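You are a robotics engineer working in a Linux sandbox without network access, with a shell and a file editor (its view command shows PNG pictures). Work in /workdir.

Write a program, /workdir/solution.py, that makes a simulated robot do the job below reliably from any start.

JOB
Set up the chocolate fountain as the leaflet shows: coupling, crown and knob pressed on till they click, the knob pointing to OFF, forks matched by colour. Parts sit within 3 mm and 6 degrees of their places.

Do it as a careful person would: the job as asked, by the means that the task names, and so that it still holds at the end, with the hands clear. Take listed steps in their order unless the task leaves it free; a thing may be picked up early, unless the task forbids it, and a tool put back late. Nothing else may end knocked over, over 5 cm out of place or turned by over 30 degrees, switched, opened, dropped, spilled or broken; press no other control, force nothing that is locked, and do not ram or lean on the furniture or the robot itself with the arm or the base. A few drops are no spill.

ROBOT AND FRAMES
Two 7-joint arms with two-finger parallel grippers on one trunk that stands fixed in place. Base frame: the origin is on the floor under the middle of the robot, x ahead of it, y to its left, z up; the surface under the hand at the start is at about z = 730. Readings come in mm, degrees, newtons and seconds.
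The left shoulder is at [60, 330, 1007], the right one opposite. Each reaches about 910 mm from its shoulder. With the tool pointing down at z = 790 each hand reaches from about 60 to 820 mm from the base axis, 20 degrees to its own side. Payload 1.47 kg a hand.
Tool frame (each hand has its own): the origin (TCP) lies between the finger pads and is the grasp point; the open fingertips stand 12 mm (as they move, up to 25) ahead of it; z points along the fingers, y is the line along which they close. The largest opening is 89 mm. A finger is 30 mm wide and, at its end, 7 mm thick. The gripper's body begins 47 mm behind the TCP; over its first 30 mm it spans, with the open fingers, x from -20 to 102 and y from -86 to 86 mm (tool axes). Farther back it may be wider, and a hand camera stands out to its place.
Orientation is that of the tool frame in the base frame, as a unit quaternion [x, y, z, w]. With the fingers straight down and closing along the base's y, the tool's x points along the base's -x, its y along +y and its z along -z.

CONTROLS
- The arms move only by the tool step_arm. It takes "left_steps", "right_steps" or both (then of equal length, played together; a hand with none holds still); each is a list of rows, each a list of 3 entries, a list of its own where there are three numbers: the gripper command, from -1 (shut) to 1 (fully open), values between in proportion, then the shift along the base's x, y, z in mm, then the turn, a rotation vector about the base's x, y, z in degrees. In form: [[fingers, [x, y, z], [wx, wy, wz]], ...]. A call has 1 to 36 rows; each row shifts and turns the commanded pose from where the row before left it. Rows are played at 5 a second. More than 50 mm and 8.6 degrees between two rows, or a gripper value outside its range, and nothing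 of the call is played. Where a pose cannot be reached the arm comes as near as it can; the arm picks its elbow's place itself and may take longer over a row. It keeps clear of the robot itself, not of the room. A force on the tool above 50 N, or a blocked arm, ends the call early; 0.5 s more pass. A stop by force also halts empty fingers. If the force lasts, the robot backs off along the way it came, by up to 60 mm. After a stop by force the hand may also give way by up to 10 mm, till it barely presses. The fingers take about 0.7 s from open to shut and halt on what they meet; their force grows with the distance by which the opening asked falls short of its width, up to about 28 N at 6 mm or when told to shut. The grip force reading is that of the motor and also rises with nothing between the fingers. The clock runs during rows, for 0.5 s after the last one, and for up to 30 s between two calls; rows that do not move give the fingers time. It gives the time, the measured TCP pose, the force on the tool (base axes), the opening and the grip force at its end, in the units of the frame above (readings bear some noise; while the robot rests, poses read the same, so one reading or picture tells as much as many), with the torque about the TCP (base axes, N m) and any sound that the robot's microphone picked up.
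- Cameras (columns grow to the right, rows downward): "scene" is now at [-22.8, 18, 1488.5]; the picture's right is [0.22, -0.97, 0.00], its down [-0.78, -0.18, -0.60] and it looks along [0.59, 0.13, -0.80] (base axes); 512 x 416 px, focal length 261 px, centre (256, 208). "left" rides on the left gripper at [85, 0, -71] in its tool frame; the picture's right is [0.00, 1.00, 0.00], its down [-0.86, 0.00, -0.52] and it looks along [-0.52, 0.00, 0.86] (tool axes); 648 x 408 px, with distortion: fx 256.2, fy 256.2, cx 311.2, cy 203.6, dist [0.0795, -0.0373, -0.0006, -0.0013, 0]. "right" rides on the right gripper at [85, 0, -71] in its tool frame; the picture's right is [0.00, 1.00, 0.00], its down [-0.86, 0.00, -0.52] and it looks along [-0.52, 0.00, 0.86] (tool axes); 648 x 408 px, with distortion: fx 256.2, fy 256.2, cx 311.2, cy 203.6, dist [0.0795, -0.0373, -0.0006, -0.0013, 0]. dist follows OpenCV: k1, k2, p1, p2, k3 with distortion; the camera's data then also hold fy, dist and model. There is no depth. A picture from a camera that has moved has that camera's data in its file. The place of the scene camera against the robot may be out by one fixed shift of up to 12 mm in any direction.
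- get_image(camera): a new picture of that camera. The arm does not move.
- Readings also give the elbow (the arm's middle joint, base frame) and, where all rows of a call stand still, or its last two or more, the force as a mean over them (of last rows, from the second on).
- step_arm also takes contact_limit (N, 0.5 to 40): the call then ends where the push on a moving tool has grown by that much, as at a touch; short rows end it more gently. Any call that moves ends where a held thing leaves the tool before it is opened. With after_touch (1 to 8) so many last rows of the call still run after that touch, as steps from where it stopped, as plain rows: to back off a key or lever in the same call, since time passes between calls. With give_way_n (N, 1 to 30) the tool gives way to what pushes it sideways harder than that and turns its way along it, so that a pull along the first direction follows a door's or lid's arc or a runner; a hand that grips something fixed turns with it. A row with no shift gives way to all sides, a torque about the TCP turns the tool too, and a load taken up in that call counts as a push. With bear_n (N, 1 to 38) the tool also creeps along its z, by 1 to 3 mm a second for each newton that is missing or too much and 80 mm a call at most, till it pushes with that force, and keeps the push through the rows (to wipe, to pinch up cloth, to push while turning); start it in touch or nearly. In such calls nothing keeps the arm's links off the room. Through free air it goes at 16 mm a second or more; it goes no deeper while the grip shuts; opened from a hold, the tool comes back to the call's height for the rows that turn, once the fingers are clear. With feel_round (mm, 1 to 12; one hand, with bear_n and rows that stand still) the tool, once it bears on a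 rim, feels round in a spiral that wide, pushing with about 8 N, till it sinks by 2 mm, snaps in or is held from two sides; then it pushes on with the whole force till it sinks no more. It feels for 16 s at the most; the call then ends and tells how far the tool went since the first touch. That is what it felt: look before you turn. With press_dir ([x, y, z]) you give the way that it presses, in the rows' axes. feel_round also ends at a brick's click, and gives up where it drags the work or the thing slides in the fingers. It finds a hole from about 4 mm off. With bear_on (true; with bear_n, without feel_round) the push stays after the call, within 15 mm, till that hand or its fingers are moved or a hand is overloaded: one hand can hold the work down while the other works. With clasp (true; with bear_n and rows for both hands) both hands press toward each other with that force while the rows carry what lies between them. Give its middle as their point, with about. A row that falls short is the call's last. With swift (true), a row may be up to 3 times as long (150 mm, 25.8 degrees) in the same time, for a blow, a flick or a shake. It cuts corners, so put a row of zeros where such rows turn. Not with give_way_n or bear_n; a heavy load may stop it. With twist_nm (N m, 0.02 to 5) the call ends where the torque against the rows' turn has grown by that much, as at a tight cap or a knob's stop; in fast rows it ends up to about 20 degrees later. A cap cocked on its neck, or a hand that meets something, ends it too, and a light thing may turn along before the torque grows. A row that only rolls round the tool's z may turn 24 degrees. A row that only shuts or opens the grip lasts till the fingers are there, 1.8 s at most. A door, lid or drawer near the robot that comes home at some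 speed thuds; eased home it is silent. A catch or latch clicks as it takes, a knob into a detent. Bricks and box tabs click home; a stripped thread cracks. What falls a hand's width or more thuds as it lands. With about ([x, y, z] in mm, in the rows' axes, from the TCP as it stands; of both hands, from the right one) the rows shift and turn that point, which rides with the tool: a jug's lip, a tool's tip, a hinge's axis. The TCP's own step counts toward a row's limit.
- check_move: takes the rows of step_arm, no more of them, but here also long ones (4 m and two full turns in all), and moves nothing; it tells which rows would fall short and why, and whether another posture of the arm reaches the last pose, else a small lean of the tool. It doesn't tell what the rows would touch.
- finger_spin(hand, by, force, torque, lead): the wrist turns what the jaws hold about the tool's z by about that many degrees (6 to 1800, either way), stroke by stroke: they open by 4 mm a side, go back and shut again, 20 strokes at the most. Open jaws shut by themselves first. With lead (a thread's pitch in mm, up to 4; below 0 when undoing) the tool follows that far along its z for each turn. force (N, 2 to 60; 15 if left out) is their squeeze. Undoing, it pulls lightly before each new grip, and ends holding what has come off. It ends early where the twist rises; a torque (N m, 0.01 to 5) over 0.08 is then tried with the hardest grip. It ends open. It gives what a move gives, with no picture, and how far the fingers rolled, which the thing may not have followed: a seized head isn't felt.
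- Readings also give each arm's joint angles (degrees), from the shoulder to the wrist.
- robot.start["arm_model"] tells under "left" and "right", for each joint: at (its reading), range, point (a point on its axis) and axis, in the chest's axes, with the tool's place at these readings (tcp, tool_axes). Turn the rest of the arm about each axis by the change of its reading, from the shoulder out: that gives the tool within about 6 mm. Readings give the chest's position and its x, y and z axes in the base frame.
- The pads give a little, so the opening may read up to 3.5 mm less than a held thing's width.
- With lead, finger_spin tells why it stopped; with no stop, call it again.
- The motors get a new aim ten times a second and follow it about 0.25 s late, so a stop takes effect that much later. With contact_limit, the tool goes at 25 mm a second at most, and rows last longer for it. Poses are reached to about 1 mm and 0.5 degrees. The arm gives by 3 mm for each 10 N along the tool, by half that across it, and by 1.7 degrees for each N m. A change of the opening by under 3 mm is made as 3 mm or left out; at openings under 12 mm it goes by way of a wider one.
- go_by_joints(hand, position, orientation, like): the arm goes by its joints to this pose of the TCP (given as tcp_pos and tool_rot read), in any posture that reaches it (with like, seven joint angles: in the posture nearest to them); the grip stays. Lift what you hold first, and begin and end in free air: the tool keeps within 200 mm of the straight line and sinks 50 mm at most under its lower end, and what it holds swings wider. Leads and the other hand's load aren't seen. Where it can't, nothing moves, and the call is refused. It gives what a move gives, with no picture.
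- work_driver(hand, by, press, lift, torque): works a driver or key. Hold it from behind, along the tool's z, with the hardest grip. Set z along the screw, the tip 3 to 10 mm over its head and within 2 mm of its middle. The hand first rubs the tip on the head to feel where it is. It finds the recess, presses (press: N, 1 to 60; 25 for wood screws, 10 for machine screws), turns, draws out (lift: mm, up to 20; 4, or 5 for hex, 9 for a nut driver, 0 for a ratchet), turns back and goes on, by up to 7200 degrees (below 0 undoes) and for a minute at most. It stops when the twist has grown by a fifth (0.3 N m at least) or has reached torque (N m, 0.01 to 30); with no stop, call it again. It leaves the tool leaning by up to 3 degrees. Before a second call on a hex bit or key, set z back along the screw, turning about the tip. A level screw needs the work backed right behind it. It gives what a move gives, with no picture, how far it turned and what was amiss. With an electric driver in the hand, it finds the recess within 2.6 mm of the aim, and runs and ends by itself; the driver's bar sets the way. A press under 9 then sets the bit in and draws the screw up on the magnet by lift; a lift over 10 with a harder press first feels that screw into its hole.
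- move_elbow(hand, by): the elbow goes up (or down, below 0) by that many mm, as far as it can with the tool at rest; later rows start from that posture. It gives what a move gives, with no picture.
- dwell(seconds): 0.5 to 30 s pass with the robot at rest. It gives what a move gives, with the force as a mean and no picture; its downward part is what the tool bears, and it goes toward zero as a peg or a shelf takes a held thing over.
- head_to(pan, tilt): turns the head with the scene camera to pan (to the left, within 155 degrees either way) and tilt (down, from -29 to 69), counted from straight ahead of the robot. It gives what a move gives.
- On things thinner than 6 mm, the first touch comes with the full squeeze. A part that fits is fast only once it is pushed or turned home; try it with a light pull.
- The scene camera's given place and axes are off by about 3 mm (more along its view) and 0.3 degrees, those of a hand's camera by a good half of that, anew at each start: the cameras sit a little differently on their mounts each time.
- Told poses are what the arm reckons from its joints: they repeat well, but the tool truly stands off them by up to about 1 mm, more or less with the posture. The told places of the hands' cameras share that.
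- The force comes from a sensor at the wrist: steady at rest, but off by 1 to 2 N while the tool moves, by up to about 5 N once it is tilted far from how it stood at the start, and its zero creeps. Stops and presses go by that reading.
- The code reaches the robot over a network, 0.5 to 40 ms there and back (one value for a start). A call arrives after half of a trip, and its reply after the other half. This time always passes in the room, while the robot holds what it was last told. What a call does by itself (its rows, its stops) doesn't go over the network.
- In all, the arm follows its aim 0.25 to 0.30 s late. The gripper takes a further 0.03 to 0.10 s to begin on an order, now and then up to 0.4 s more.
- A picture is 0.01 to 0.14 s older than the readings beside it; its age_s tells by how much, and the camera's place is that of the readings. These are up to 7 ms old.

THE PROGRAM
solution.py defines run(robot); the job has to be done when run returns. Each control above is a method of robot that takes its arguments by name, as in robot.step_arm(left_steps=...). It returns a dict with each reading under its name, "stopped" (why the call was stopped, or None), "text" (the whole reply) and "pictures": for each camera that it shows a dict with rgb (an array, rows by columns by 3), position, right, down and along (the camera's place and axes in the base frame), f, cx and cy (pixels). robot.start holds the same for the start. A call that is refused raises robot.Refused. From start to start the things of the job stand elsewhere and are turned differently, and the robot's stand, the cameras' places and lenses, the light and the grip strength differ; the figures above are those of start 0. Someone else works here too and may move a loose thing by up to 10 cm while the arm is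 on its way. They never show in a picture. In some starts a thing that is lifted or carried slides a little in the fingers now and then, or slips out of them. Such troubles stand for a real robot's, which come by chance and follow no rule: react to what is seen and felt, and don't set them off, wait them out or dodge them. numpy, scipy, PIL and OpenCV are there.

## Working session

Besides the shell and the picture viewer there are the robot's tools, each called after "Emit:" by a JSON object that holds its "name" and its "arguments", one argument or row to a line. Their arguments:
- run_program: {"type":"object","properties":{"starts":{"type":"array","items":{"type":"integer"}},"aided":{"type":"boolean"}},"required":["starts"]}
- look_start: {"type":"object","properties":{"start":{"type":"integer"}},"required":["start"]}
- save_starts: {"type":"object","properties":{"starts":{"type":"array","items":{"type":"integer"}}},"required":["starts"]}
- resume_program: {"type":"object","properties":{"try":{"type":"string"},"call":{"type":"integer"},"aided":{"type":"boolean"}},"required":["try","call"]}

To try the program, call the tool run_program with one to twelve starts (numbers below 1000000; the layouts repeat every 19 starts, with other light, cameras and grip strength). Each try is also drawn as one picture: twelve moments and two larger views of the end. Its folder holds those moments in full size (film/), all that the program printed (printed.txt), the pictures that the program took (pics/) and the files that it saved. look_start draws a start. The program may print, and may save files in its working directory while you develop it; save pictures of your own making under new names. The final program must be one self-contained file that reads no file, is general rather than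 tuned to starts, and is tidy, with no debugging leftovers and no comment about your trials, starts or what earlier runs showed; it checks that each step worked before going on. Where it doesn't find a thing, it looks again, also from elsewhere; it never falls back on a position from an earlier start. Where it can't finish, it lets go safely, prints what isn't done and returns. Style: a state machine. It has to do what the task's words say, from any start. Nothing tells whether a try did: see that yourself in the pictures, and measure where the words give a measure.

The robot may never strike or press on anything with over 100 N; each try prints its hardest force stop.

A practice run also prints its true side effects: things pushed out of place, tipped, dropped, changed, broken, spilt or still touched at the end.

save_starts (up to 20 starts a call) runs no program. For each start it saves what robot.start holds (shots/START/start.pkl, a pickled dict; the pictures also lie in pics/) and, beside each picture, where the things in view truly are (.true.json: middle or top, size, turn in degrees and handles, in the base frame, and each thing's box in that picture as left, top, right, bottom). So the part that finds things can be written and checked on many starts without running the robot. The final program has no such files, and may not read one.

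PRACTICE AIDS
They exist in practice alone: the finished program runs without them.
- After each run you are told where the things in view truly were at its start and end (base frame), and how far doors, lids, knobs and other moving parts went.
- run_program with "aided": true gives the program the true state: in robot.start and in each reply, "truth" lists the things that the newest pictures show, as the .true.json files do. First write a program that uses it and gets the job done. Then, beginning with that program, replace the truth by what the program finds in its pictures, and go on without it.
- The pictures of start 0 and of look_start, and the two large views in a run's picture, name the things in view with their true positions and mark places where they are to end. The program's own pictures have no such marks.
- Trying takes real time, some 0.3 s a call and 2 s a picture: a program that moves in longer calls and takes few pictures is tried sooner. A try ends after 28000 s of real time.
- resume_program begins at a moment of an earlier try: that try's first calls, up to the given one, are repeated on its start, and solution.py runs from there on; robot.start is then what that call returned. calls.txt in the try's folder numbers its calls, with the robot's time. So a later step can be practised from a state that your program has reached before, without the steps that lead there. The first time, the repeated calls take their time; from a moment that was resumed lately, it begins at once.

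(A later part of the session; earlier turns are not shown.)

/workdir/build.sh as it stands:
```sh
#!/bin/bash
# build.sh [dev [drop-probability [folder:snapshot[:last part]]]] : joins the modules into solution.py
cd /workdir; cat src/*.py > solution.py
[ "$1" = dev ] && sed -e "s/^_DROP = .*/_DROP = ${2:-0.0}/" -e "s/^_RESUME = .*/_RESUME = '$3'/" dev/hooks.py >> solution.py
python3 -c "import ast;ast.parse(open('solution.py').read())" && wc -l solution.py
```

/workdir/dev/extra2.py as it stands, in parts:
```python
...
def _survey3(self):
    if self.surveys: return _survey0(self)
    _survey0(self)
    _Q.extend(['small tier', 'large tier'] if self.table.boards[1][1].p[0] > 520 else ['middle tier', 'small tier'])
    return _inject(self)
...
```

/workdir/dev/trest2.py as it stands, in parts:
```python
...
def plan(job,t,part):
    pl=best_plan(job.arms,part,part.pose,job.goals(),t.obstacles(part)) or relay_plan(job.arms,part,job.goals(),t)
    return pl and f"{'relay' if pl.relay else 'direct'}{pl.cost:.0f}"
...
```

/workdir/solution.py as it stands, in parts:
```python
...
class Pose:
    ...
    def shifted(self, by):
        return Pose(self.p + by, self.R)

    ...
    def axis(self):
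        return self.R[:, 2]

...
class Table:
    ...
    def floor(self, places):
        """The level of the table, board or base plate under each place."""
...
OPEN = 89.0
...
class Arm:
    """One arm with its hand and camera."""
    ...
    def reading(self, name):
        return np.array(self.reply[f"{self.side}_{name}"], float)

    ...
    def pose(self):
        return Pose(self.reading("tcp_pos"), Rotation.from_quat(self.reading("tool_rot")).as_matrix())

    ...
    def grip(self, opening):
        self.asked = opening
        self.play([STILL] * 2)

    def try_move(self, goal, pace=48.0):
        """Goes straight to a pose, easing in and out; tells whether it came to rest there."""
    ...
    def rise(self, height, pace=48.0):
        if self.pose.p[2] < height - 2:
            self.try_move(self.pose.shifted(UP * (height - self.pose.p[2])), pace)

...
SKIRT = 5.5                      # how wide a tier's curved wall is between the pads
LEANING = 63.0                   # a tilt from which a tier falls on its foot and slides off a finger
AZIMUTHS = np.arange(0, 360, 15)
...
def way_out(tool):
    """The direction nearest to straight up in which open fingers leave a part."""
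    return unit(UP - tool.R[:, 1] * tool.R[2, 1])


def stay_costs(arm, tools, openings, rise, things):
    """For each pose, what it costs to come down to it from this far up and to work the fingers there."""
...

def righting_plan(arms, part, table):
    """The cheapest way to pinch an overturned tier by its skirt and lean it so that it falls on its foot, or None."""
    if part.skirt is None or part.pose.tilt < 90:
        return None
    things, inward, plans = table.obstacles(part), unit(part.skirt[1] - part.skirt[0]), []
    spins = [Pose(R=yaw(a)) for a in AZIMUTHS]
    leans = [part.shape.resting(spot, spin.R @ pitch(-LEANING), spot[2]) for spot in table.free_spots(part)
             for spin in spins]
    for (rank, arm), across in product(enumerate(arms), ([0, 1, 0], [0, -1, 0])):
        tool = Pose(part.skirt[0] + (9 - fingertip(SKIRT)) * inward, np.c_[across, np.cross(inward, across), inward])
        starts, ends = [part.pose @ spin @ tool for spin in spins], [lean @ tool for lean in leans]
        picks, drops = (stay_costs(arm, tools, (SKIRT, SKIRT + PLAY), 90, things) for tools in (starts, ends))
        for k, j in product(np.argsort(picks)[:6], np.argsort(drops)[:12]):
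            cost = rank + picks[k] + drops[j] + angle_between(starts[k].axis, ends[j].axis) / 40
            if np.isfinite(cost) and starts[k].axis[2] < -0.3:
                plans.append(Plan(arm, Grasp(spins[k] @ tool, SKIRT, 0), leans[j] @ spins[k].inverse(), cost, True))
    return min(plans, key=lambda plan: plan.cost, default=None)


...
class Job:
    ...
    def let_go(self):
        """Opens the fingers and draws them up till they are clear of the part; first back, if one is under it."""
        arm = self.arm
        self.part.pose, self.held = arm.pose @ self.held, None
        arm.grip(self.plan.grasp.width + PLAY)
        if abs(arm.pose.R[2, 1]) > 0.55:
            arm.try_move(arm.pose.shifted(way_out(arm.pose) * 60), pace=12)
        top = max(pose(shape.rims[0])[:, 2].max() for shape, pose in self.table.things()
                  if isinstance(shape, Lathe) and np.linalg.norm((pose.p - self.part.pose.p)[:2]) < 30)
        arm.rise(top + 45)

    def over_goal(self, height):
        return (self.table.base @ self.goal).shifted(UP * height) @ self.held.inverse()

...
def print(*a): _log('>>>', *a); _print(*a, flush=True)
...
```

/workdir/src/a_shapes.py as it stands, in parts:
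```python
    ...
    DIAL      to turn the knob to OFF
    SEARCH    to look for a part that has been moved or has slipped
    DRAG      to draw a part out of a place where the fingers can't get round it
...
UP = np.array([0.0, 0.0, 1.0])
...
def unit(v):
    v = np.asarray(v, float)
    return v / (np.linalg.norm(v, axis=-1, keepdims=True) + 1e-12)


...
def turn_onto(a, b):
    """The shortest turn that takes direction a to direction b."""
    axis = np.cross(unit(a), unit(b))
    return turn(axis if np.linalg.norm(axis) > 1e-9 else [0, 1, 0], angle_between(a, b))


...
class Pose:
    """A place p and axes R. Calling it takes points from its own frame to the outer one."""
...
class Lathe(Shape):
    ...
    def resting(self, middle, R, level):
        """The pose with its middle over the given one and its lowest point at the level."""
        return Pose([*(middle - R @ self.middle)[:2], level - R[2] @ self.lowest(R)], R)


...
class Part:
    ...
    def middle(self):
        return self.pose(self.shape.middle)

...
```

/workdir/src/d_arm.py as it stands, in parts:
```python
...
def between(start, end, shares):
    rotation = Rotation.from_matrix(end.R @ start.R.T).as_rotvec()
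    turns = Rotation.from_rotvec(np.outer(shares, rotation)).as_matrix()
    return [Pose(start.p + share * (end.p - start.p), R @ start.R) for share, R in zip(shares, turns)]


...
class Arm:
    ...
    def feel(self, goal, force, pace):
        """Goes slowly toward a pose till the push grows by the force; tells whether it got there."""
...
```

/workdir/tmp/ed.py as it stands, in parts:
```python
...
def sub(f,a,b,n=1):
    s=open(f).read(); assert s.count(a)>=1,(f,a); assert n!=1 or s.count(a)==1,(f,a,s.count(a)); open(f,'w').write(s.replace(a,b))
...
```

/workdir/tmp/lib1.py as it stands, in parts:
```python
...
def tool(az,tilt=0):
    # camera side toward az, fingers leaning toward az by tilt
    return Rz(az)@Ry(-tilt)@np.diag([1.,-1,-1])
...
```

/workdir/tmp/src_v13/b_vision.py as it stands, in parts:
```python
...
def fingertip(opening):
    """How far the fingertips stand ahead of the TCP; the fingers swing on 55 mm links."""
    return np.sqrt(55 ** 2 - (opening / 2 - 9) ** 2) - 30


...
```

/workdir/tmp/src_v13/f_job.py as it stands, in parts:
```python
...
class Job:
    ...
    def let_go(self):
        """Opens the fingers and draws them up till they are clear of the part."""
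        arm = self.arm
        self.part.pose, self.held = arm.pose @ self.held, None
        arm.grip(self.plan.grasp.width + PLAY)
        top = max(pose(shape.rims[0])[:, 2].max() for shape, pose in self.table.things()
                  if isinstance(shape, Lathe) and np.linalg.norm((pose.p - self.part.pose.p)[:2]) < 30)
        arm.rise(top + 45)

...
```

Emit:
{"name": "run_program", "arguments": {
  "starts": [249,240],
  "aided": true
}}

```text
start 249: the program ran to its end; ended at 402 s after 224 calls; force stops 0; side effects: none; picture: runs/036_start249/film.png
truly, at the start (base frame, mm): fountain base middle [620.0, 119.0, 766.0], turned -86.0 degrees; fountain basin middle [612.0, 390.0, 759.0], turned -90.0 degrees; fountain auger middle [591.0, -288.0, 796.0], turned -89.0 degrees; fountain tower middle [793.0, -305.0, 793.0], turned 36.0 degrees; large tier middle [675.0, -138.0, 753.0], turned -89.0 degrees; middle tier middle [541.0, -129.0, 753.0], turned -89.0 degrees; small tier middle [428.0, -327.0, 749.0], turned -160.0 degrees; cup of raspberries middle [551.0, 582.0, 751.0], turned 27.0 degrees; cup of marshmallows middle [431.0, 313.0, 758.0], turned -163.0 degrees; fondue fork middle [729.0, 392.0, 801.0], turned -90.0 degrees; fondue fork middle [729.0, 504.0, 801.0], turned -90.0 degrees; fondue fork middle [729.0, 336.0, 801.0], turned -90.0 degrees; fondue fork middle [729.0, 448.0, 801.0], turned -90.0 degrees; drive coupling middle [442.0, 24.0, 740.0], turned -78.0 degrees; fountain crown middle [578.0, -214.0, 749.0], turned -89.0 degrees; control knob middle [419.0, -178.0, 739.0], turned 104.0 degrees
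truly, at the end (base frame, mm): fountain base middle [620.0, 119.0, 766.0], turned -86.0 degrees; fountain basin middle [612.0, 390.0, 759.0], turned -90.0 degrees; fountain auger middle [591.0, -288.0, 796.0], turned -89.0 degrees; fountain tower middle [793.0, -305.0, 793.0], turned 36.0 degrees; large tier middle [675.0, -138.0, 753.0], turned -89.0 degrees; middle tier middle [541.0, -129.0, 753.0], turned -89.0 degrees; small tier middle [514.0, -500.0, 743.0], turned -18.0 degrees; cup of raspberries middle [551.0, 582.0, 751.0], turned 27.0 degrees; cup of marshmallows middle [431.0, 313.0, 758.0], turned -163.0 degrees; fondue fork middle [729.0, 392.0, 801.0], turned -90.0 degrees; fondue fork middle [729.0, 504.0, 801.0], turned -90.0 degrees; fondue fork middle [729.0, 336.0, 801.0], turned -90.0 degrees; fondue fork middle [729.0, 448.0, 801.0], turned -90.0 degrees; drive coupling middle [442.0, 24.0, 740.0], turned -78.0 degrees; fountain crown middle [578.0, -214.0, 749.0], turned -89.0 degrees; control knob middle [419.0, -178.0, 739.0], turned 104.0 degrees
Not done: knob, coupling, basin, auger, tower, large tier, middle tier, small tier, crown, raspberries, marshmallows, green fork, blue fork, yellow fork, red fork
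END robot 402s real 613s calls 224 pics 64

start 240: the program ran to its end; ended at 424 s after 212 calls; force stops 0; side effects: none; picture: runs/036_start240/film.png
truly, at the start (base frame, mm): fountain base middle [569.0, 159.0, 766.0], turned -95.0 degrees; fountain basin middle [576.0, 415.0, 759.0], turned -92.0 degrees; fountain auger middle [550.0, -240.0, 796.0], turned -90.0 degrees; fountain tower middle [825.0, -257.0, 753.0], turned 152.0 degrees; large tier middle [635.0, -90.0, 753.0], turned -90.0 degrees; middle tier middle [502.0, -80.0, 753.0], turned -90.0 degrees; small tier middle [450.0, -307.0, 749.0], turned -143.0 degrees; cup of raspberries middle [618.0, 628.0, 751.0], turned -3.0 degrees; cup of marshmallows middle [445.0, 383.0, 761.0], turned -104.0 degrees; fondue fork middle [679.0, 442.0, 801.0], turned -90.0 degrees; fondue fork middle [679.0, 554.0, 801.0], turned -90.0 degrees; fondue fork middle [679.0, 386.0, 801.0], turned -90.0 degrees; fondue fork middle [679.0, 498.0, 801.0], turned -90.0 degrees; drive coupling middle [396.0, 12.0, 740.0], turned 179.0 degrees; fountain crown middle [538.0, -165.0, 749.0], turned -90.0 degrees; control knob middle [382.0, -83.0, 744.0], turned -49.0 degrees
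truly, at the end (base frame, mm): fountain base middle [569.0, 159.0, 766.0], turned -95.0 degrees; fountain basin middle [576.0, 415.0, 759.0], turned -92.0 degrees; fountain auger middle [550.0, -240.0, 796.0], turned -90.0 degrees; fountain tower middle [825.0, -257.0, 753.0], turned 152.0 degrees; large tier middle [559.0, -165.0, 757.0], turned -105.0 degrees; middle tier middle [501.0, -80.0, 753.0], turned -90.0 degrees; small tier middle [713.0, -358.0, 743.0], turned -107.0 degrees; cup of raspberries middle [618.0, 628.0, 751.0], turned -3.0 degrees; cup of marshmallows middle [445.0, 383.0, 761.0], turned -104.0 degrees; fondue fork middle [679.0, 442.0, 801.0], turned -90.0 degrees; fondue fork middle [679.0, 554.0, 801.0], turned -90.0 degrees; fondue fork middle [679.0, 498.0, 801.0], turned -90.0 degrees; drive coupling middle [396.0, 12.0, 740.0], turned 179.0 degrees; fountain crown middle [541.0, -166.0, 749.0], turned -86.0 degrees; control knob middle [382.0, -83.0, 744.0], turned -49.0 degrees; basin board middle [550.0, 470.0, 755.0], turned -90.0 degrees
small tier: stopped in row 24 (right hand): the held thing left the tool; the commanded pose is now the measured one
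small tier RIGHTED
large tier RIGHTED
Not done: knob, coupling, basin, auger, tower, large tier, middle tier, small tier, crown, raspberries, marshmallows, green fork, blue fork, yellow fork, red fork
END robot 424s real 620s calls 212 pics 57
```

```bash
cd /workdir; for d in $(ls -d runs/036_*); do echo == $d; sed -n '/INJECTED/,$p' $d/log.txt | grep -v "check_move\|   search" | cut -c1-210; done
```

```text
== runs/036_start240
INJECTED LAY small tier [ 462.  -329.6  796.9] 107.99999999985477 30
PICK small tier [#36 p14 79s real 195s]
   #43 103s step r {'contact_limit': 6} p[ 447.2 -299.5  776.7] F[0.  0.2 0.3] o52.8 j[-103, -28, 131, 140, -45, 44, 145] 
   [ 450.3 -306.3  747.9] t8.8 err[ 0.3  0.7 -1.1] tt9 open 40.4 held [-19.5   0.   25.1] [ 49.8   0.  -28.4]
PUT_DOWN small tier [#45 p15 106s real 221s]
   #48 115s step r {'contact_limit': 4} p[ 459.4 -373.9  791.7] F[ 1.3 -0.3 -0.2] o40.4 j[-107, 67, 73, 139, -27, 39, 75] 
SEARCH small tier [#50 p15 118s real 238s]
   [ 465.  -370.2  743.7] t180.0 err[ 1.  -0.2  0.7] tt180
FIND small tier [#58 p19 129s real 257s]
   recognise small tier 0.45 [ 465.1 -369.6  743.5] t180.0 err[1.1 0.4 0.5] tt180 2s
   [ 465.1 -369.6  743.5] t180.0 err[1.1 0.4 0.5] tt180 plan right c2.9 lean0 az-24>45 short0.0 RELAY to [ 453.8 -189.8  773.9] t63
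PICK small tier [#68 p23 142s real 274s]
   #75 158s step r {'contact_limit': 6} p[ 446.8 -413.   768.6] F[0.8 0.  0.1] o17.6 j[4, 17, -31, 139, 64, 51, -54] 
   [ 465.1 -370.7  743.7] t178.9 err[ 1.1 -0.7  0.7] tt180 open 4.8 held [ -0.5 -23.5  47.1] [ 0.1 33.1 46.8]
PUT_DOWN small tier [#77 p24 161s real 289s]
   #81 173s step r {'contact_limit': 4} p[ 431.8 -166.9  809.7] F[ 0.4 -0.2  0.6] o4.8 j[18, 42, 42, 131, -88, 109, 78] ['stopped in row 16 (right hand): TOUCH']
FIND small tier [#84 p24 178s real 308s]
   recognise small tier 0.46 [ 475.5 -161.8  753.4] t180.0 err[0.5 0.2 0.4] tt180 5s
FIND small tier [#94 p28 193s real 333s]
   recognise small tier 0.40 [ 475.9 -161.9  753.5] t180.0 err[0.9 0.1 0.5] tt180 3s
   [ 475.9 -161.9  753.5] t180.0 err[0.9 0.1 0.5] tt180 plan right c1.5 lean0 az57>-75 short0.0 RELAY to [ 642.8 -345.   763.9] t63
PICK small tier [#109 p32 221s real 367s]
   #114 230s step r {'contact_limit': 6} p[ 436.9 -136.2  777.3] F[ 0.1 -0.2  0.2] o17.6 j[21, 13, 17, 142, -74, 39, 46] 
   [ 475.  -161.5  753.6] t179.9 err[-0.   0.5  0.6] tt180 open 4.8 held [-0.2 23.5 45.9] [  0.  -33.2  46.7]
PUT_DOWN small tier [#116 p33 233s real 381s]
   #118 241s step r  p[ 592.4 -326.6  940. ] F[ 0.9 -1.2  0.9] o0.0 j[94, -68, -96, 152, 4, -41, 1] ['heard: thud', 'stopped in row 24 (right hand): the held thing left the tool; the commanded pose is now the m
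>>> small tier: stopped in row 24 (right hand): the held thing left the tool; the commanded pose is now the measured one
SEARCH small tier [#120 p33 243s real 396s]
   [ 714.3 -356.9  743.4] t0.0 err[1.3 1.1 0.4] tt0
FIND small tier [#130 p37 256s real 414s]
   recognise small tier 0.41 [ 713.9 -356.9  742.7] t0.0 err[ 0.9  1.1 -0.3] tt0 1s
   [ 713.9 -356.9  742.7] t0.0 err[ 0.9  1.1 -0.3] tt0 plan right c2.7 lean20 az15>40 short0.0
>>> small tier RIGHTED
FIND large tier [#134 p39 262s real 423s]
   recognise large tier 0.67 [635.2 -89.4 753. ] t0.0 err[ 0.2  0.6 -0. ] tt0 1s
   [635.2 -89.4 753. ] t0.0 err[ 0.2  0.6 -0. ] tt0 plan right c2.8 lean30 az30>25 short0.0
INJECTED LAY large tier [ 462.  -354.7  811.5] 119.99999999981384 30
PICK large tier [#140 p41 270s real 442s]
   #147 295s step r {'contact_limit': 6} p[625.1 -91.2 782.7] F[ 0.6 -0.6  0.5] o64.4 j[-45, 76, 70, 125, -159, 55, 101] 
   [634.6 -89.2 753.7] t0.1 err[-0.4  0.8  0.7] tt0 open 51.6 held [-20.   -0.   23.1] [ 49.8   0.1 -28.4]
PUT_DOWN large tier [#149 p42 298s real 468s]
   #153 312s step r {'contact_limit': 4} p[ 459.7 -395.5  796.4] F[ 1.1 -0.1 -0.4] o51.6 j[-115, 98, 76, 129, -44, 61, 86] 
SEARCH large tier [#155 p42 315s real 488s]
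   [ 473.8 -341.3  743.5] t180.0 err[0.8 0.7 0.5] tt180
FIND large tier [#163 p46 326s real 502s]
   recognise large tier 0.47 [ 474.  -341.4  743.9] t180.0 err[1.  0.6 0.9] tt180 3s
   [ 474.  -341.4  743.9] t180.0 err[1.  0.6 0.9] tt180 plan right c1.3 lean0 az-27>105 short0.0 RELAY to [ 618.8 -105.   791.7] t63
PICK large tier [#171 p50 336s real 515s]
   #178 354s step r {'contact_limit': 6} p[ 442.5 -403.7  762.1] F[ 1.  -0.4  0.2] o17.6 j[1, 30, -39, 136, 79, 77, -71] 
   [ 473.5 -342.   743.5] t179.4 err[ 0.5 -0.   0.5] tt180 open 3.6 held [  0.1 -22.9  67.5] [ 0.5 47.  32.7]
PUT_DOWN large tier [#180 p51 356s real 535s]
   #184 371s step r {'contact_limit': 4} p[ 582.9 -114.3  850.8] F[ 0.7 -0.6  0.7] o3.6 j[69, 41, -46, 143, 0, -52, -58] ['stopped in row 16 (right hand): TOUCH']
FIND large tier [#187 p51 375s real 566s]
   recognise large tier 0.65 [ 559.6 -164.5  757.2] t3.8 err[0.6 0.5 0.2] tt4 4s
FIND large tier [#199 p55 394s real 591s]
   recognise large tier 0.63 [ 560.  -164.3  757. ] t3.8 err[ 1.   0.7 -0. ] tt4 2s
   [ 560.  -164.3  757. ] t3.8 err[ 1.   0.7 -0. ] tt4 plan right c3.0 lean30 az-18>7 short0.0
>>> large tier RIGHTED
>>> Not done: knob, coupling, basin, auger, tower, large tier, middle tier, small tier, crown, raspberries, marshmallows, green fork, blue fork, yellow fork, red fork
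>>> END robot 424s real 620s calls 212 pics 57
== runs/036_start249
INJECTED LAY small tier [ 486.  -402.4  796.9] 107.99999999985477 30
PICK small tier [#37 p14 89s real 200s]
   #44 112s step r {'contact_limit': 6} p[ 421.7 -340.8  772.9] F[-0.6  0.4  0.4] o52.8 j[63, -80, -117, 146, -23, 36, -104] 
   [ 428.3 -326.7  747.7] t9.0 err[ 0.3  0.3 -1.3] tt9 open 40.0 held [-19.9  -0.   24.8] [ 49.9  -0.1 -28.2]
PUT_DOWN small tier [#46 p15 115s real 227s]
   #50 126s step r {'contact_limit': 4} p[ 485.4 -358.   791.7] F[0.1 0.3 0.4] o40.0 j[71, 33, -56, 134, -29, 42, -48] 
SEARCH small tier [#52 p15 128s real 247s]
   [ 503.  -367.1  743.2] t180.0 err[0.  0.9 0.2] tt180
FIND small tier [#60 p19 138s real 264s]
   recognise small tier 0.38 [ 503.2 -367.6  743.7] t180.0 err[0.2 0.4 0.7] tt180 4s
   [ 503.2 -367.6  743.7] t180.0 err[0.2 0.4 0.7] tt180 plan right c2.6 lean0 az-40>15 short0.0 RELAY to [ 483.  -474.8  763.9] t63
PICK small tier [#72 p23 154s real 285s]
   #77 164s step r {'contact_limit': 6} p[ 472.4 -404.8  767.2] F[0.2 0.3 0.2] o17.3 j[68, -77, -107, 142, -76, 37, 58] 
   [ 502.7 -369.2  743.7] t179.3 err[-0.3 -1.2  0.7] tt180 open 5.1 held [  0.1 -23.5  46.5] [ 0.1 33.1 46.8]
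PUT_DOWN small tier [#79 p24 167s real 295s]
   #83 179s step r {'contact_limit': 4} p[ 474.4 -444.2  800.2] F[-0.3  0.6  1.9] o4.8 j[149, -48, -131, 135, -103, 114, 75] ['stopped in row 16 (right hand): TOUCH']
FIND small tier [#86 p24 183s real 311s]
   recognise small tier 0.36 [ 486.8 -498.2  743. ] t180.0 err[ 0.8 -0.2  0. ] tt180 4s
FIND small tier [#94 p28 191s real 328s]
   recognise small tier 0.39 [ 486.7 -498.5  743.4] t180.0 err[ 0.7 -0.5  0.4] tt180 4s
   [ 486.7 -498.5  743.4] t180.0 err[ 0.7 -0.5  0.4] tt180 plan right c2.4 lean0 az-51>15 short0.0 RELAY to [ 483.  -474.8  763.9] t63
PICK small tier [#102 p32 201s real 347s]
   #107 210s step r {'contact_limit': 6} p[ 450.5 -529.3  767.1] F[0.1 0.5 0.1] o17.6 j[57, -75, -107, 136, -65, 39, 46] 
   [ 486.4 -499.6  743.6] t179.3 err[ 0.4 -1.6  0.6] tt180 open 4.8 held [  0.  -23.5  46.5] [ 0.2 33.2 46.7]
PUT_DOWN small tier [#109 p33 213s real 360s]
   #113 224s step r {'contact_limit': 4} p[ 475.  -444.9  799.9] F[-0.5  0.6  1.6] o4.8 j[150, -47, -132, 135, -103, 113, 75] ['stopped in row 16 (right hand): TOUCH']
FIND small tier [#116 p33 229s real 381s]
   recognise small tier 0.39 [ 507.5 -484.   743.1] t180.0 err[ 0.5 -0.   0.1] tt180 4s
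FIND small tier [#124 p37 237s real 398s]
   recognise small tier 0.39 [ 507.5 -484.   743.4] t180.0 err[ 0.5 -0.   0.4] tt180 4s
   [ 507.5 -484.   743.4] t180.0 err[ 0.5 -0.   0.4] tt180 plan right c1.9 lean0 az-62>45 short0.0 RELAY to [ 501.8 -261.8  773.9] t63
PICK small tier [#132 p41 247s real 416s]
   #139 261s step r {'contact_limit': 6} p[ 465.9 -507.6  766.6] F[0.1 0.1 0. ] o17.3 j[74, -43, -118, 147, -22, 4, 30] 
   [ 506.9 -485.   743.5] t179.1 err[-0.1 -1.   0.5] tt180 open 4.8 held [ -0.5 -23.5  46.3] [-0.4 33.2 46.7]
PUT_DOWN small tier [#141 p42 264s real 433s]
   #145 276s step r {'contact_limit': 4} p[ 479.9 -239.3  809.8] F[-0.4  0.3  1.5] o4.8 j[51, 30, -6, 138, -87, 79, 77] ['stopped in row 16 (right hand): TOUCH']
FIND small tier [#148 p42 280s real 456s]
   recognise small tier 0.43 [ 513.7 -284.2  753.3] t180.0 err[ 0.7 -0.2  0.3] tt180 3s
FIND small tier [#156 p46 289s real 471s]
   recognise small tier 0.45 [ 513.5 -284.1  753.7] t180.0 err[ 0.5 -0.1  0.7] tt180 3s
   [ 513.5 -284.1  753.7] t180.0 err[ 0.5 -0.1  0.7] tt180 plan right c1.9 lean0 az41>-60 short0.0 RELAY to [ 668.  -395.8  763.9] t63
PICK small tier [#167 p50 303s real 491s]
   #172 312s step r {'contact_limit': 6} p[ 483.2 -248.6  777.8] F[0.  0.3 0. ] o17.6 j[11, 13, 10, 140, -73, 38, 44] 
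   [ 513.4 -283.   753.7] t179.1 err[0.4 1.  0.7] tt180 open 4.5 held [ 0.1 23.5 46.5] [  0.1 -33.4  46.6]
PUT_DOWN small tier [#174 p51 314s real 500s]
   #178 327s step r {'contact_limit': 4} p[ 642.  -411.   798.2] F[-1.2  0.3  3.7] o4.8 j[-4, 41, -23, 124, 128, 82, -67] 
FIND small tier [#181 p51 332s real 517s]
   recognise small tier 0.45 [ 641.4 -430.   743.9] t180.0 err[ 0.4 -0.   0.9] tt180 4s
FIND small tier [#189 p55 340s real 531s]
   recognise small tier 0.43 [ 641.4 -429.9  744. ] t180.0 err[0.4 0.1 1. ] tt180 2s
   [ 641.4 -429.9  744. ] t180.0 err[0.4 0.1 1. ] tt180 plan right c2.1 lean0 az-76>15 short0.0 RELAY to [ 483.  -474.8  763.9] t63
PICK small tier [#197 p59 350s real 547s]
   #205 368s step r {'contact_limit': 6} p[ 594.9 -443.3  767.3] F[0.4 0.2 0. ] o17.6 j[88, -77, -108, 125, -105, 34, 118] 
   [ 640.  -431.5  743.8] t179.0 err[-1.  -1.5  0.8] tt180 open 4.5 held [ -0.1 -23.5  46.5] [ 0.1 33.1 46.8]
PUT_DOWN small tier [#207 p60 370s real 568s]
   #211 382s step r {'contact_limit': 4} p[ 475.5 -444.4  798.4] F[-0.3  0.2  1.3] o4.5 j[148, -49, -130, 135, -104, 115, 75] ['stopped in row 16 (right hand): TOUCH']
FIND small tier [#214 p60 387s real 592s]
   recognise small tier 0.37 [ 514.9 -500.7  743.4] t180.0 err[ 0.9 -0.7  0.4] tt180 4s
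>>> Not done: knob, coupling, basin, auger, tower, large tier, middle tier, small tier, crown, raspberries, marshmallows, green fork, blue fork, yellow fork, red fork
>>> END robot 402s real 613s calls 224 pics 64
```

```bash
cd /workdir; sed -n 80,86p runs/036_start249/calls.txt; sed -n 80,86p runs/036_start249/moves.txt | cut -c1-150; cat > dev/exp.py <<'E'

np.set_printoptions(suppress=True, precision=1)
def run(robot):
    arm = Arm(robot, 'right'); arm.reply = robot.dwell(seconds=.5); arm.asked = 0
    def show(label):
        r = robot.get_image(camera='right'); T = [t for t in r['truth'] if t['name'] == 'small tier']
        print(label, arm.pose.p, arm.pose.axis.round(2).tolist(), arm.opening, arm.reading('wrist_force'), [(t['centre'], t['tilt']) for t in T])
    show('touch')
    exec(open('/workdir/dev/variant.py').read(), globals(), dict(arm=arm, show=show, robot=robot))
E
cat > dev/variant.py <<'E'
arm.grip(17.5); show('open')
for k in range(4):
    arm.try_move(arm.pose.shifted(way_out(arm.pose) * 15), pace=12); show(f'back{k}')
arm.rise(arm.pose.p[2] + 60); show('up')
E
./build.sh; python3 - <<'E'
import textwrap
e=open('/workdir/dev/exp.py').read(); v=open('/workdir/dev/variant.py').read()
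e=e[:e.index("    exec(open(")]
open('/workdir/dev/exp.py','w').write(e)
E
cat > dev/mkexp.sh <<'E'
cd /workdir; ./build.sh >/dev/null; cat dev/exp.py >> solution.py; sed 's/^/    /' dev/variant.py >> solution.py; python3 -c "import ast;ast.parse(open('solution.py').read())"
E
bash dev/mkexp.sh
```

```text
80 168.5 s step_arm
81 173.8 s step_arm
82 174.7 s step_arm
83 178.6 s step_arm
84 179.7 s step_arm
85 182.1 s step_arm
86 183.2 s step_arm
   #116 229s step r  p[ 459.9 -388.   843.7] F[-0.3  0.1  0.7] o17.9 j[152, -44, -122, 135, -93, 118, 74] 
   #117 233s step r  p[ 496.3 -415.   851.2] F[ 0.   0.4 -0.1] o88.8 j[80, -59, -84, 139, -79, 63, 62] 
   #119 234s step r  p[ 517.2 -497.3  842.9] F[0.3 0.5 0.2] o88.8 j[71, -63, -91, 141, -102, 51, 63] 
   #121 236s step r  p[ 449.2 -547.7  850.5] F[0.3 0.5 0.3] o88.8 j[60, -63, -85, 139, -78, 61, 41] 
   #123 237s step r  p[ 436.  -466.7  887.8] F[ 0.   0.5 -0.2] o88.8 j[70, -57, -77, 134, -58, 76, 44] 
   #125 242s step r  p[ 516.  -413.1  823.2] F[0.  0.6 0.2] o88.8 j[86, -55, -93, 135, -80, 56, 62] 
   #127 244s step r  p[ 539.1 -496.1  816.5] F[0.5 0.7 0.1] o88.8 j[78, -57, -100, 136, -105, 43, 67] 
2386 solution.py
```

Emit:
{"name": "resume_program", "arguments": {
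  "try": "036_start249",
  "call": 83,
  "aided": true
}}

```text
start 249: the program ran to its end; ended at 187 s after 14 calls; force stops 0; side effects: none; picture: runs/037_start249/film.png
truly, at the start (base frame, mm): fountain base middle [620.0, 119.0, 766.0], turned -86.0 degrees; fountain basin middle [612.0, 390.0, 759.0], turned -90.0 degrees; fountain auger middle [591.0, -288.0, 796.0], turned -89.0 degrees; fountain tower middle [793.0, -305.0, 793.0], turned 36.0 degrees; large tier middle [675.0, -138.0, 753.0], turned -89.0 degrees; middle tier middle [541.0, -129.0, 753.0], turned -89.0 degrees; small tier middle [428.0, -327.0, 749.0], turned -160.0 degrees; cup of raspberries middle [551.0, 582.0, 751.0], turned 27.0 degrees; cup of marshmallows middle [431.0, 313.0, 758.0], turned -163.0 degrees; fondue fork middle [729.0, 392.0, 801.0], turned -90.0 degrees; fondue fork middle [729.0, 504.0, 801.0], turned -90.0 degrees; fondue fork middle [729.0, 336.0, 801.0], turned -90.0 degrees; fondue fork middle [729.0, 448.0, 801.0], turned -90.0 degrees; drive coupling middle [442.0, 24.0, 740.0], turned -78.0 degrees; fountain crown middle [578.0, -214.0, 749.0], turned -89.0 degrees; control knob middle [419.0, -178.0, 739.0], turned 104.0 degrees
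truly, at the end (base frame, mm): fountain base middle [620.0, 119.0, 766.0], turned -86.0 degrees; fountain basin middle [612.0, 390.0, 759.0], turned -90.0 degrees; fountain auger middle [591.0, -288.0, 796.0], turned -89.0 degrees; fountain tower middle [793.0, -305.0, 793.0], turned 36.0 degrees; large tier middle [675.0, -138.0, 753.0], turned -89.0 degrees; middle tier middle [541.0, -129.0, 753.0], turned -89.0 degrees; small tier middle [472.0, -495.0, 743.0], turned 164.0 degrees; cup of raspberries middle [551.0, 582.0, 751.0], turned 27.0 degrees; cup of marshmallows middle [431.0, 313.0, 758.0], turned -163.0 degrees; fondue fork middle [729.0, 392.0, 801.0], turned -90.0 degrees; fondue fork middle [729.0, 504.0, 801.0], turned -90.0 degrees; fondue fork middle [729.0, 336.0, 801.0], turned -90.0 degrees; fondue fork middle [729.0, 448.0, 801.0], turned -90.0 degrees; drive coupling middle [442.0, 24.0, 740.0], turned -78.0 degrees; fountain crown middle [578.0, -214.0, 749.0], turned -89.0 degrees; control knob middle [419.0, -178.0, 739.0], turned 104.0 degrees
touch [ 474.4 -444.1  800.4] [0.26, -0.96, -0.14] 4.8 [0.  0.5 1.1] [([485.0, -485.0, 770.0], 65)]
open [ 474.4 -444.1  800.4] [0.26, -0.95, -0.14] 17.9 [-0.4  0.7  1. ] [([484.0, -479.0, 769.0], 57)]
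back0 [ 471.  -430.1  802.7] [0.26, -0.95, -0.14] 17.9 [-0.1  0.5  1.3] [([481.0, -465.0, 770.0], 60)]
back1 [ 468.1 -415.   804.2] [0.26, -0.95, -0.14] 17.9 [-0.8  0.5  1.6] [([478.0, -450.0, 770.0], 62)]
back2 [ 464.9 -400.7  806.9] [0.26, -0.95, -0.14] 17.9 [-0.3  0.2  1. ] [([474.0, -434.0, 770.0], 69)]
back3 [ 462.4 -385.6  809. ] [0.26, -0.95, -0.14] 17.9 [-0.4  0.1  1. ] [([481.0, -493.0, 750.0], 166)]
up [ 462.1 -385.9  868.7] [0.26, -0.95, -0.14] 17.9 [-0.6  0.6  1.1] [([472.0, -495.0, 743.0], 180)]
```

```bash
cd /workdir; cat > dev/variant.py <<'E'
def lowered(tool, opening, level):
    ahead = unit(tool.axis * [1, 1, 0])
    R = turn_onto(tool.axis, ahead - 1.5 * UP) @ tool.R
    tip = np.array([0, -np.sign(R[2, 1]) * (opening / 2 + 7), fingertip(opening)])
    return Pose((tool(tip) - 15 * ahead) * [1, 1, 0] + (level + 5) * UP - R @ tip, R)
arm.grip(17.5); show('open')
arm.asked = 45
end = lowered(arm.pose, 45, 730)
for pose in between(arm.pose, end, [.25, .5, .75, 1]):
    print(arm.feel(pose, 6, 4)); show('down')
for k in range(3):
    arm.try_move(arm.pose.shifted(way_out(arm.pose) * 15), pace=12); show(f'back{k}')
arm.rise(arm.pose.p[2] + 60); show('up')
E
bash dev/mkexp.sh
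```

```text
(no output)
```

Emit:
{"name": "resume_program", "arguments": {
  "try": "036_start249",
  "call": 83,
  "aided": true
}}

```text
start 249: the program ran to its end; ended at 193 s after 20 calls; force stops 0; side effects: none; picture: runs/038_start249/film.png
truly, at the start (base frame, mm): fountain base middle [620.0, 119.0, 766.0], turned -86.0 degrees; fountain basin middle [612.0, 390.0, 759.0], turned -90.0 degrees; fountain auger middle [591.0, -288.0, 796.0], turned -89.0 degrees; fountain tower middle [793.0, -305.0, 793.0], turned 36.0 degrees; large tier middle [675.0, -138.0, 753.0], turned -89.0 degrees; middle tier middle [541.0, -129.0, 753.0], turned -89.0 degrees; small tier middle [428.0, -327.0, 749.0], turned -160.0 degrees; cup of raspberries middle [551.0, 582.0, 751.0], turned 27.0 degrees; cup of marshmallows middle [431.0, 313.0, 758.0], turned -163.0 degrees; fondue fork middle [729.0, 392.0, 801.0], turned -90.0 degrees; fondue fork middle [729.0, 504.0, 801.0], turned -90.0 degrees; fondue fork middle [729.0, 336.0, 801.0], turned -90.0 degrees; fondue fork middle [729.0, 448.0, 801.0], turned -90.0 degrees; drive coupling middle [442.0, 24.0, 740.0], turned -78.0 degrees; fountain crown middle [578.0, -214.0, 749.0], turned -89.0 degrees; control knob middle [419.0, -178.0, 739.0], turned 104.0 degrees
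truly, at the end (base frame, mm): fountain base middle [620.0, 119.0, 766.0], turned -86.0 degrees; fountain basin middle [612.0, 390.0, 759.0], turned -90.0 degrees; fountain auger middle [591.0, -288.0, 796.0], turned -89.0 degrees; fountain tower middle [793.0, -305.0, 793.0], turned 36.0 degrees; large tier middle [675.0, -138.0, 753.0], turned -89.0 degrees; middle tier middle [541.0, -129.0, 753.0], turned -89.0 degrees; small tier middle [484.0, -485.0, 743.0], turned -139.0 degrees; cup of raspberries middle [551.0, 582.0, 751.0], turned 27.0 degrees; cup of marshmallows middle [431.0, 313.0, 758.0], turned -163.0 degrees; fondue fork middle [729.0, 392.0, 801.0], turned -90.0 degrees; fondue fork middle [729.0, 504.0, 801.0], turned -90.0 degrees; fondue fork middle [729.0, 336.0, 801.0], turned -90.0 degrees; fondue fork middle [729.0, 448.0, 801.0], turned -90.0 degrees; drive coupling middle [442.0, 24.0, 740.0], turned -78.0 degrees; fountain crown middle [578.0, -214.0, 749.0], turned -89.0 degrees; control knob middle [419.0, -178.0, 739.0], turned 104.0 degrees
touch [ 474.4 -444.1  800.4] [0.26, -0.96, -0.14] 4.8 [-0.1  0.7  1.2] [([485.0, -485.0, 770.0], 65)]
open [ 474.4 -444.1  800.4] [0.26, -0.95, -0.14] 17.9 [-0.4  0.7  1. ] [([484.0, -479.0, 769.0], 57)]
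True
down [ 475.3 -447.8  792.7] [0.24, -0.91, -0.35] 44.8 [-0.2  0.3  1.2] [([482.0, -467.0, 764.0], 37)]
True
down [ 476.6 -451.4  785.9] [0.22, -0.82, -0.53] 44.8 [-0.3  0.2  1.1] [([482.0, -468.0, 762.0], 33)]
True
down [ 477.7 -454.5  778.1] [0.19, -0.69, -0.7] 44.8 [-0.4  0.5  0.4] [([484.0, -473.0, 759.0], 29)]
True
down [ 478.2 -458.8  771.4] [0.15, -0.54, -0.83] 45.6 [0.3 0.3 2.1] [([485.0, -478.0, 757.0], 23)]
back0 [ 475.5 -450.4  783.4] [0.15, -0.53, -0.83] 44.8 [0.1 0.6 0.2] [([484.0, -480.0, 755.0], 21)]
back1 [ 473.5 -442.5  795.4] [0.15, -0.53, -0.83] 44.8 [0.4 0.2 0.5] [([484.0, -485.0, 743.0], 0)]
back2 [ 470.9 -434.7  808.1] [0.15, -0.53, -0.83] 44.8 [0.4 0.4 0.2] [([484.0, -485.0, 743.0], 0)]
up [ 471.2 -434.6  868.6] [0.15, -0.53, -0.83] 44.8 [0.  0.3 0.3] [([484.0, -485.0, 743.0], 0)]
```

```bash
cd /workdir/tmp; python3 - <<'E'
from ed import *
sub(E,'''def righting_plan(arms''','''def lowered(tool, table):
    """The pose, steeper and close over the table, in which a leaning tier slides off the lower, half open finger."""
    ahead = unit(tool.axis * [1, 1, 0])
    R = turn_onto(tool.axis, ahead - 1.5 * UP) @ tool.R
    tip = np.array([0, -np.sign(R[2, 1]) * (OPEN / 4 + 7), fingertip(OPEN / 2)])
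    place = tool(tip) - 20 * ahead
    place[2] = table.floor(place[None])[0] + 6
    return Pose(place - R @ tip, R)


def righting_plan(arms''')
sub(E,'''        for k, j in product(np.argsort(picks)''','''        drops += stay_costs(arm, [lowered(end, table) for end in ends], [OPEN / 2], 60, things) / 2
        for k, j in product(np.argsort(picks)''')
sub(E,"# a tilt from which a tier falls on its foot and slides off a finger","# a tilt from which a tier falls on its foot")
sub(F,'''        """Opens the fingers and draws them up till they are clear of the part; first back, if one is under it."""
''','''        """Opens the fingers and draws them up till they are clear of the part."""
''')
sub(F,'''        if abs(arm.pose.R[2, 1]) > 0.55:
            arm.try_move(arm.pose.shifted(way_out(arm.pose) * 60), pace=12)
''','''        if self.plan.grasp.width == SKIRT:
            self.leave_skirt()
''')
sub(F,'''    def over_goal(self, height):
''','''    def leave_skirt(self):
        """Draws the lower finger out from under a tier; one that leans on it is let down first."""
        arm, part = self.arm, self.part
        if part.pose.tilt < 90:
            part.pose = part.shape.resting(part.middle, np.eye(3), self.table.floor(part.middle[None])[0])
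            arm.asked = OPEN / 2
            arm.feel(lowered(arm.pose, self.table), 6, 4)
        arm.try_move(arm.pose.shifted(way_out(arm.pose) * 50), pace=12)

    def over_goal(self, height):
''')
sub(A,'''    SEARCH    to look for''','''    SEARCH    to look for''')
E
sed -n 1,14p ../src/a_shapes.py; cd ../dev; export OMP_NUM_THREADS=1; (timeout 100 python3 tright.py "(0,3,6,9)" > ../tmp/r0.txt 2>&1 & timeout 100 python3 tright.py "(12,15,17,11)" > ../tmp/r1.txt 2>&1; wait); cat ../tmp/r0.txt ../tmp/r1.txt | awk '{print $1,$2,$(NF-1),$NF}' | tr '\n' ';'
cd ..; sed -i "s/\['small tier', 'large tier'\] if/['large tier', 'small tier'] if/" dev/extra2.py; ./build.sh dev; cat dev/extra2.py >> solution.py
```

```text
"""Sets up the chocolate fountain as its leaflet shows.

The hand cameras find each part by fitting its known shape to the edges in the pictures.
After a SURVEY of the table, a state machine takes the parts in the leaflet's order through
FIND, PICK, CARRY, SEAT and CHECK, with these states where they are needed:
    PUT_DOWN  to take a part anew with a better grasp, or to get it out of the way
    PRESS     to click a part on with the fingertips
    DIAL      to turn the knob to OFF
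    SEARCH    to look for a part that has been moved or has slipped
    DRAG      to draw a part out of a place where the fingers can't get round it
Lengths are in mm, angles in degrees, forces in N.
"""
import re
from contextlib import suppress
0 large 1s OK;0 middle 1s OK;0 small 1s OK;3 large 1s OK;3 middle 1s OK;3 small 1s OK;6 large 1s OK;6 middle 1s OK;6 small 1s OK;9 large 1s OK;9 middle 1s OK;9 small 1s OK;12 large 0s OK;12 middle 1s OK;12 small 1s OK;15 large 1s OK;15 middle 1s OK;15 small 1s OK;17 large 0s OK;17 middle 1s OK;17 small 1s OK;11 large 0s OK;11 middle 1s OK;11 small 1s OK;2576 solution.py
```

Emit:
{"name": "run_program", "arguments": {
  "starts": [259,265],
  "aided": true
}}

```text
start 259: the program ran to its end; ended at 328 s after 155 calls; force stops 0; side effects: none; picture: runs/039_start259/film.png
truly, at the start (base frame, mm): fountain base middle [569.0, 159.0, 766.0], turned -95.0 degrees; fountain basin middle [576.0, 415.0, 759.0], turned -92.0 degrees; fountain auger middle [550.0, -240.0, 796.0], turned -90.0 degrees; fountain tower middle [825.0, -257.0, 753.0], turned 152.0 degrees; large tier middle [635.0, -90.0, 753.0], turned -90.0 degrees; middle tier middle [502.0, -80.0, 753.0], turned -90.0 degrees; small tier middle [450.0, -307.0, 749.0], turned -143.0 degrees; cup of raspberries middle [618.0, 628.0, 751.0], turned -3.0 degrees; cup of marshmallows middle [445.0, 383.0, 761.0], turned -104.0 degrees; fondue fork middle [679.0, 442.0, 801.0], turned -90.0 degrees; fondue fork middle [679.0, 554.0, 801.0], turned -90.0 degrees; fondue fork middle [679.0, 386.0, 801.0], turned -90.0 degrees; fondue fork middle [679.0, 498.0, 801.0], turned -90.0 degrees; drive coupling middle [396.0, 12.0, 740.0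], turned 179.0 degrees; fountain crown middle [538.0, -165.0, 749.0], turned -90.0 degrees; control knob middle [382.0, -83.0, 744.0], turned -49.0 degrees
truly, at the end (base frame, mm): fountain base middle [539.0, 167.0, 766.0], turned -95.0 degrees; fountain basin middle [576.0, 415.0, 759.0], turned -92.0 degrees; fountain auger middle [550.0, -240.0, 796.0], turned -90.0 degrees; fountain tower middle [825.0, -257.0, 753.0], turned 152.0 degrees; large tier middle [614.0, -104.0, 753.0], turned 164.0 degrees; middle tier middle [502.0, -80.0, 753.0], turned -90.0 degrees; small tier middle [455.0, -222.0, 753.0], turned 90.0 degrees; cup of raspberries middle [618.0, 628.0, 751.0], turned -3.0 degrees; cup of marshmallows middle [445.0, 383.0, 761.0], turned -104.0 degrees; fondue fork middle [679.0, 442.0, 801.0], turned -90.0 degrees; fondue fork middle [679.0, 554.0, 801.0], turned -90.0 degrees; fondue fork middle [679.0, 386.0, 801.0], turned -90.0 degrees; fondue fork middle [679.0, 498.0, 801.0], turned -90.0 degrees; drive coupling middle [396.0, 12.0, 740.0], turned 179.0 degrees; fountain crown middle [538.0, -165.0, 749.0], turned -90.0 degrees; control knob middle [382.0, -83.0, 744.0], turned -49.0 degrees
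large tier RIGHTED
small tier RIGHTED
Not done: knob, coupling, basin, auger, tower, large tier, middle tier, small tier, crown, raspberries, marshmallows, green fork, blue fork, yellow fork, red fork
END robot 328s real 465s calls 155 pics 40

start 265: the program ran to its end; ended at 300 s after 150 calls; force stops 0; side effects: none; picture: runs/039_start265/film.png
truly, at the start (base frame, mm): fountain base middle [430.0, 169.0, 766.0], turned -90.0 degrees; fountain basin middle [462.0, 440.0, 759.0], turned -90.0 degrees; fountain auger middle [450.0, -240.0, 796.0], turned -90.0 degrees; fountain tower middle [319.0, -258.0, 802.0], turned 0.0 degrees; large tier middle [535.0, -90.0, 753.0], turned -90.0 degrees; middle tier middle [402.0, -80.0, 753.0], turned -90.0 degrees; small tier middle [466.0, -319.0, 743.0], turned -67.0 degrees; cup of raspberries middle [300.0, 543.0, 761.0], turned -180.0 degrees; cup of marshmallows middle [306.0, 465.0, 761.0], turned 28.0 degrees; fondue fork middle [579.0, 442.0, 801.0], turned -90.0 degrees; fondue fork middle [579.0, 554.0, 801.0], turned -90.0 degrees; fondue fork middle [579.0, 386.0, 801.0], turned -90.0 degrees; fondue fork middle [579.0, 498.0, 801.0], turned -90.0 degrees; drive coupling middle [254.0, -45.0, 740.0], turned 136.0 degrees; fountain crown middle [390.0, -179.0, 749.0], turned 146.0 degrees; control knob middle [328.0, -125.0, 749.0], turned -90.0 degrees
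truly, at the end (base frame, mm): fountain base middle [382.0, 148.0, 766.0], turned -89.0 degrees; fountain basin middle [462.0, 440.0, 759.0], turned -90.0 degrees; fountain auger middle [450.0, -240.0, 796.0], turned -90.0 degrees; fountain tower middle [319.0, -258.0, 802.0], turned 0.0 degrees; large tier middle [535.0, -90.0, 753.0], turned -90.0 degrees; middle tier middle [776.0, -201.0, 743.0], turned -29.0 degrees; small tier middle [619.0, -341.0, 743.0], turned 47.0 degrees; cup of raspberries middle [300.0, 543.0, 761.0], turned -180.0 degrees; cup of marshmallows middle [306.0, 465.0, 761.0], turned 28.0 degrees; drive coupling middle [254.0, -45.0, 740.0], turned 136.0 degrees; fountain crown middle [390.0, -179.0, 749.0], turned 146.0 degrees; control knob middle [328.0, -125.0, 749.0], turned -90.0 degrees; basin board middle [450.0, 470.0, 755.0], turned -90.0 degrees; box of cocoa middle [470.0, -745.0, 761.0], turned -96.0 degrees; jar of coconut middle [355.0, -750.0, 763.0], turned -96.0 degrees
middle tier RIGHTED
small tier RIGHTED
Not done: knob, coupling, basin, auger, tower, large tier, middle tier, small tier, crown, raspberries, marshmallows, green fork, blue fork, yellow fork, red fork
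END robot 300s real 458s calls 150 pics 40
```

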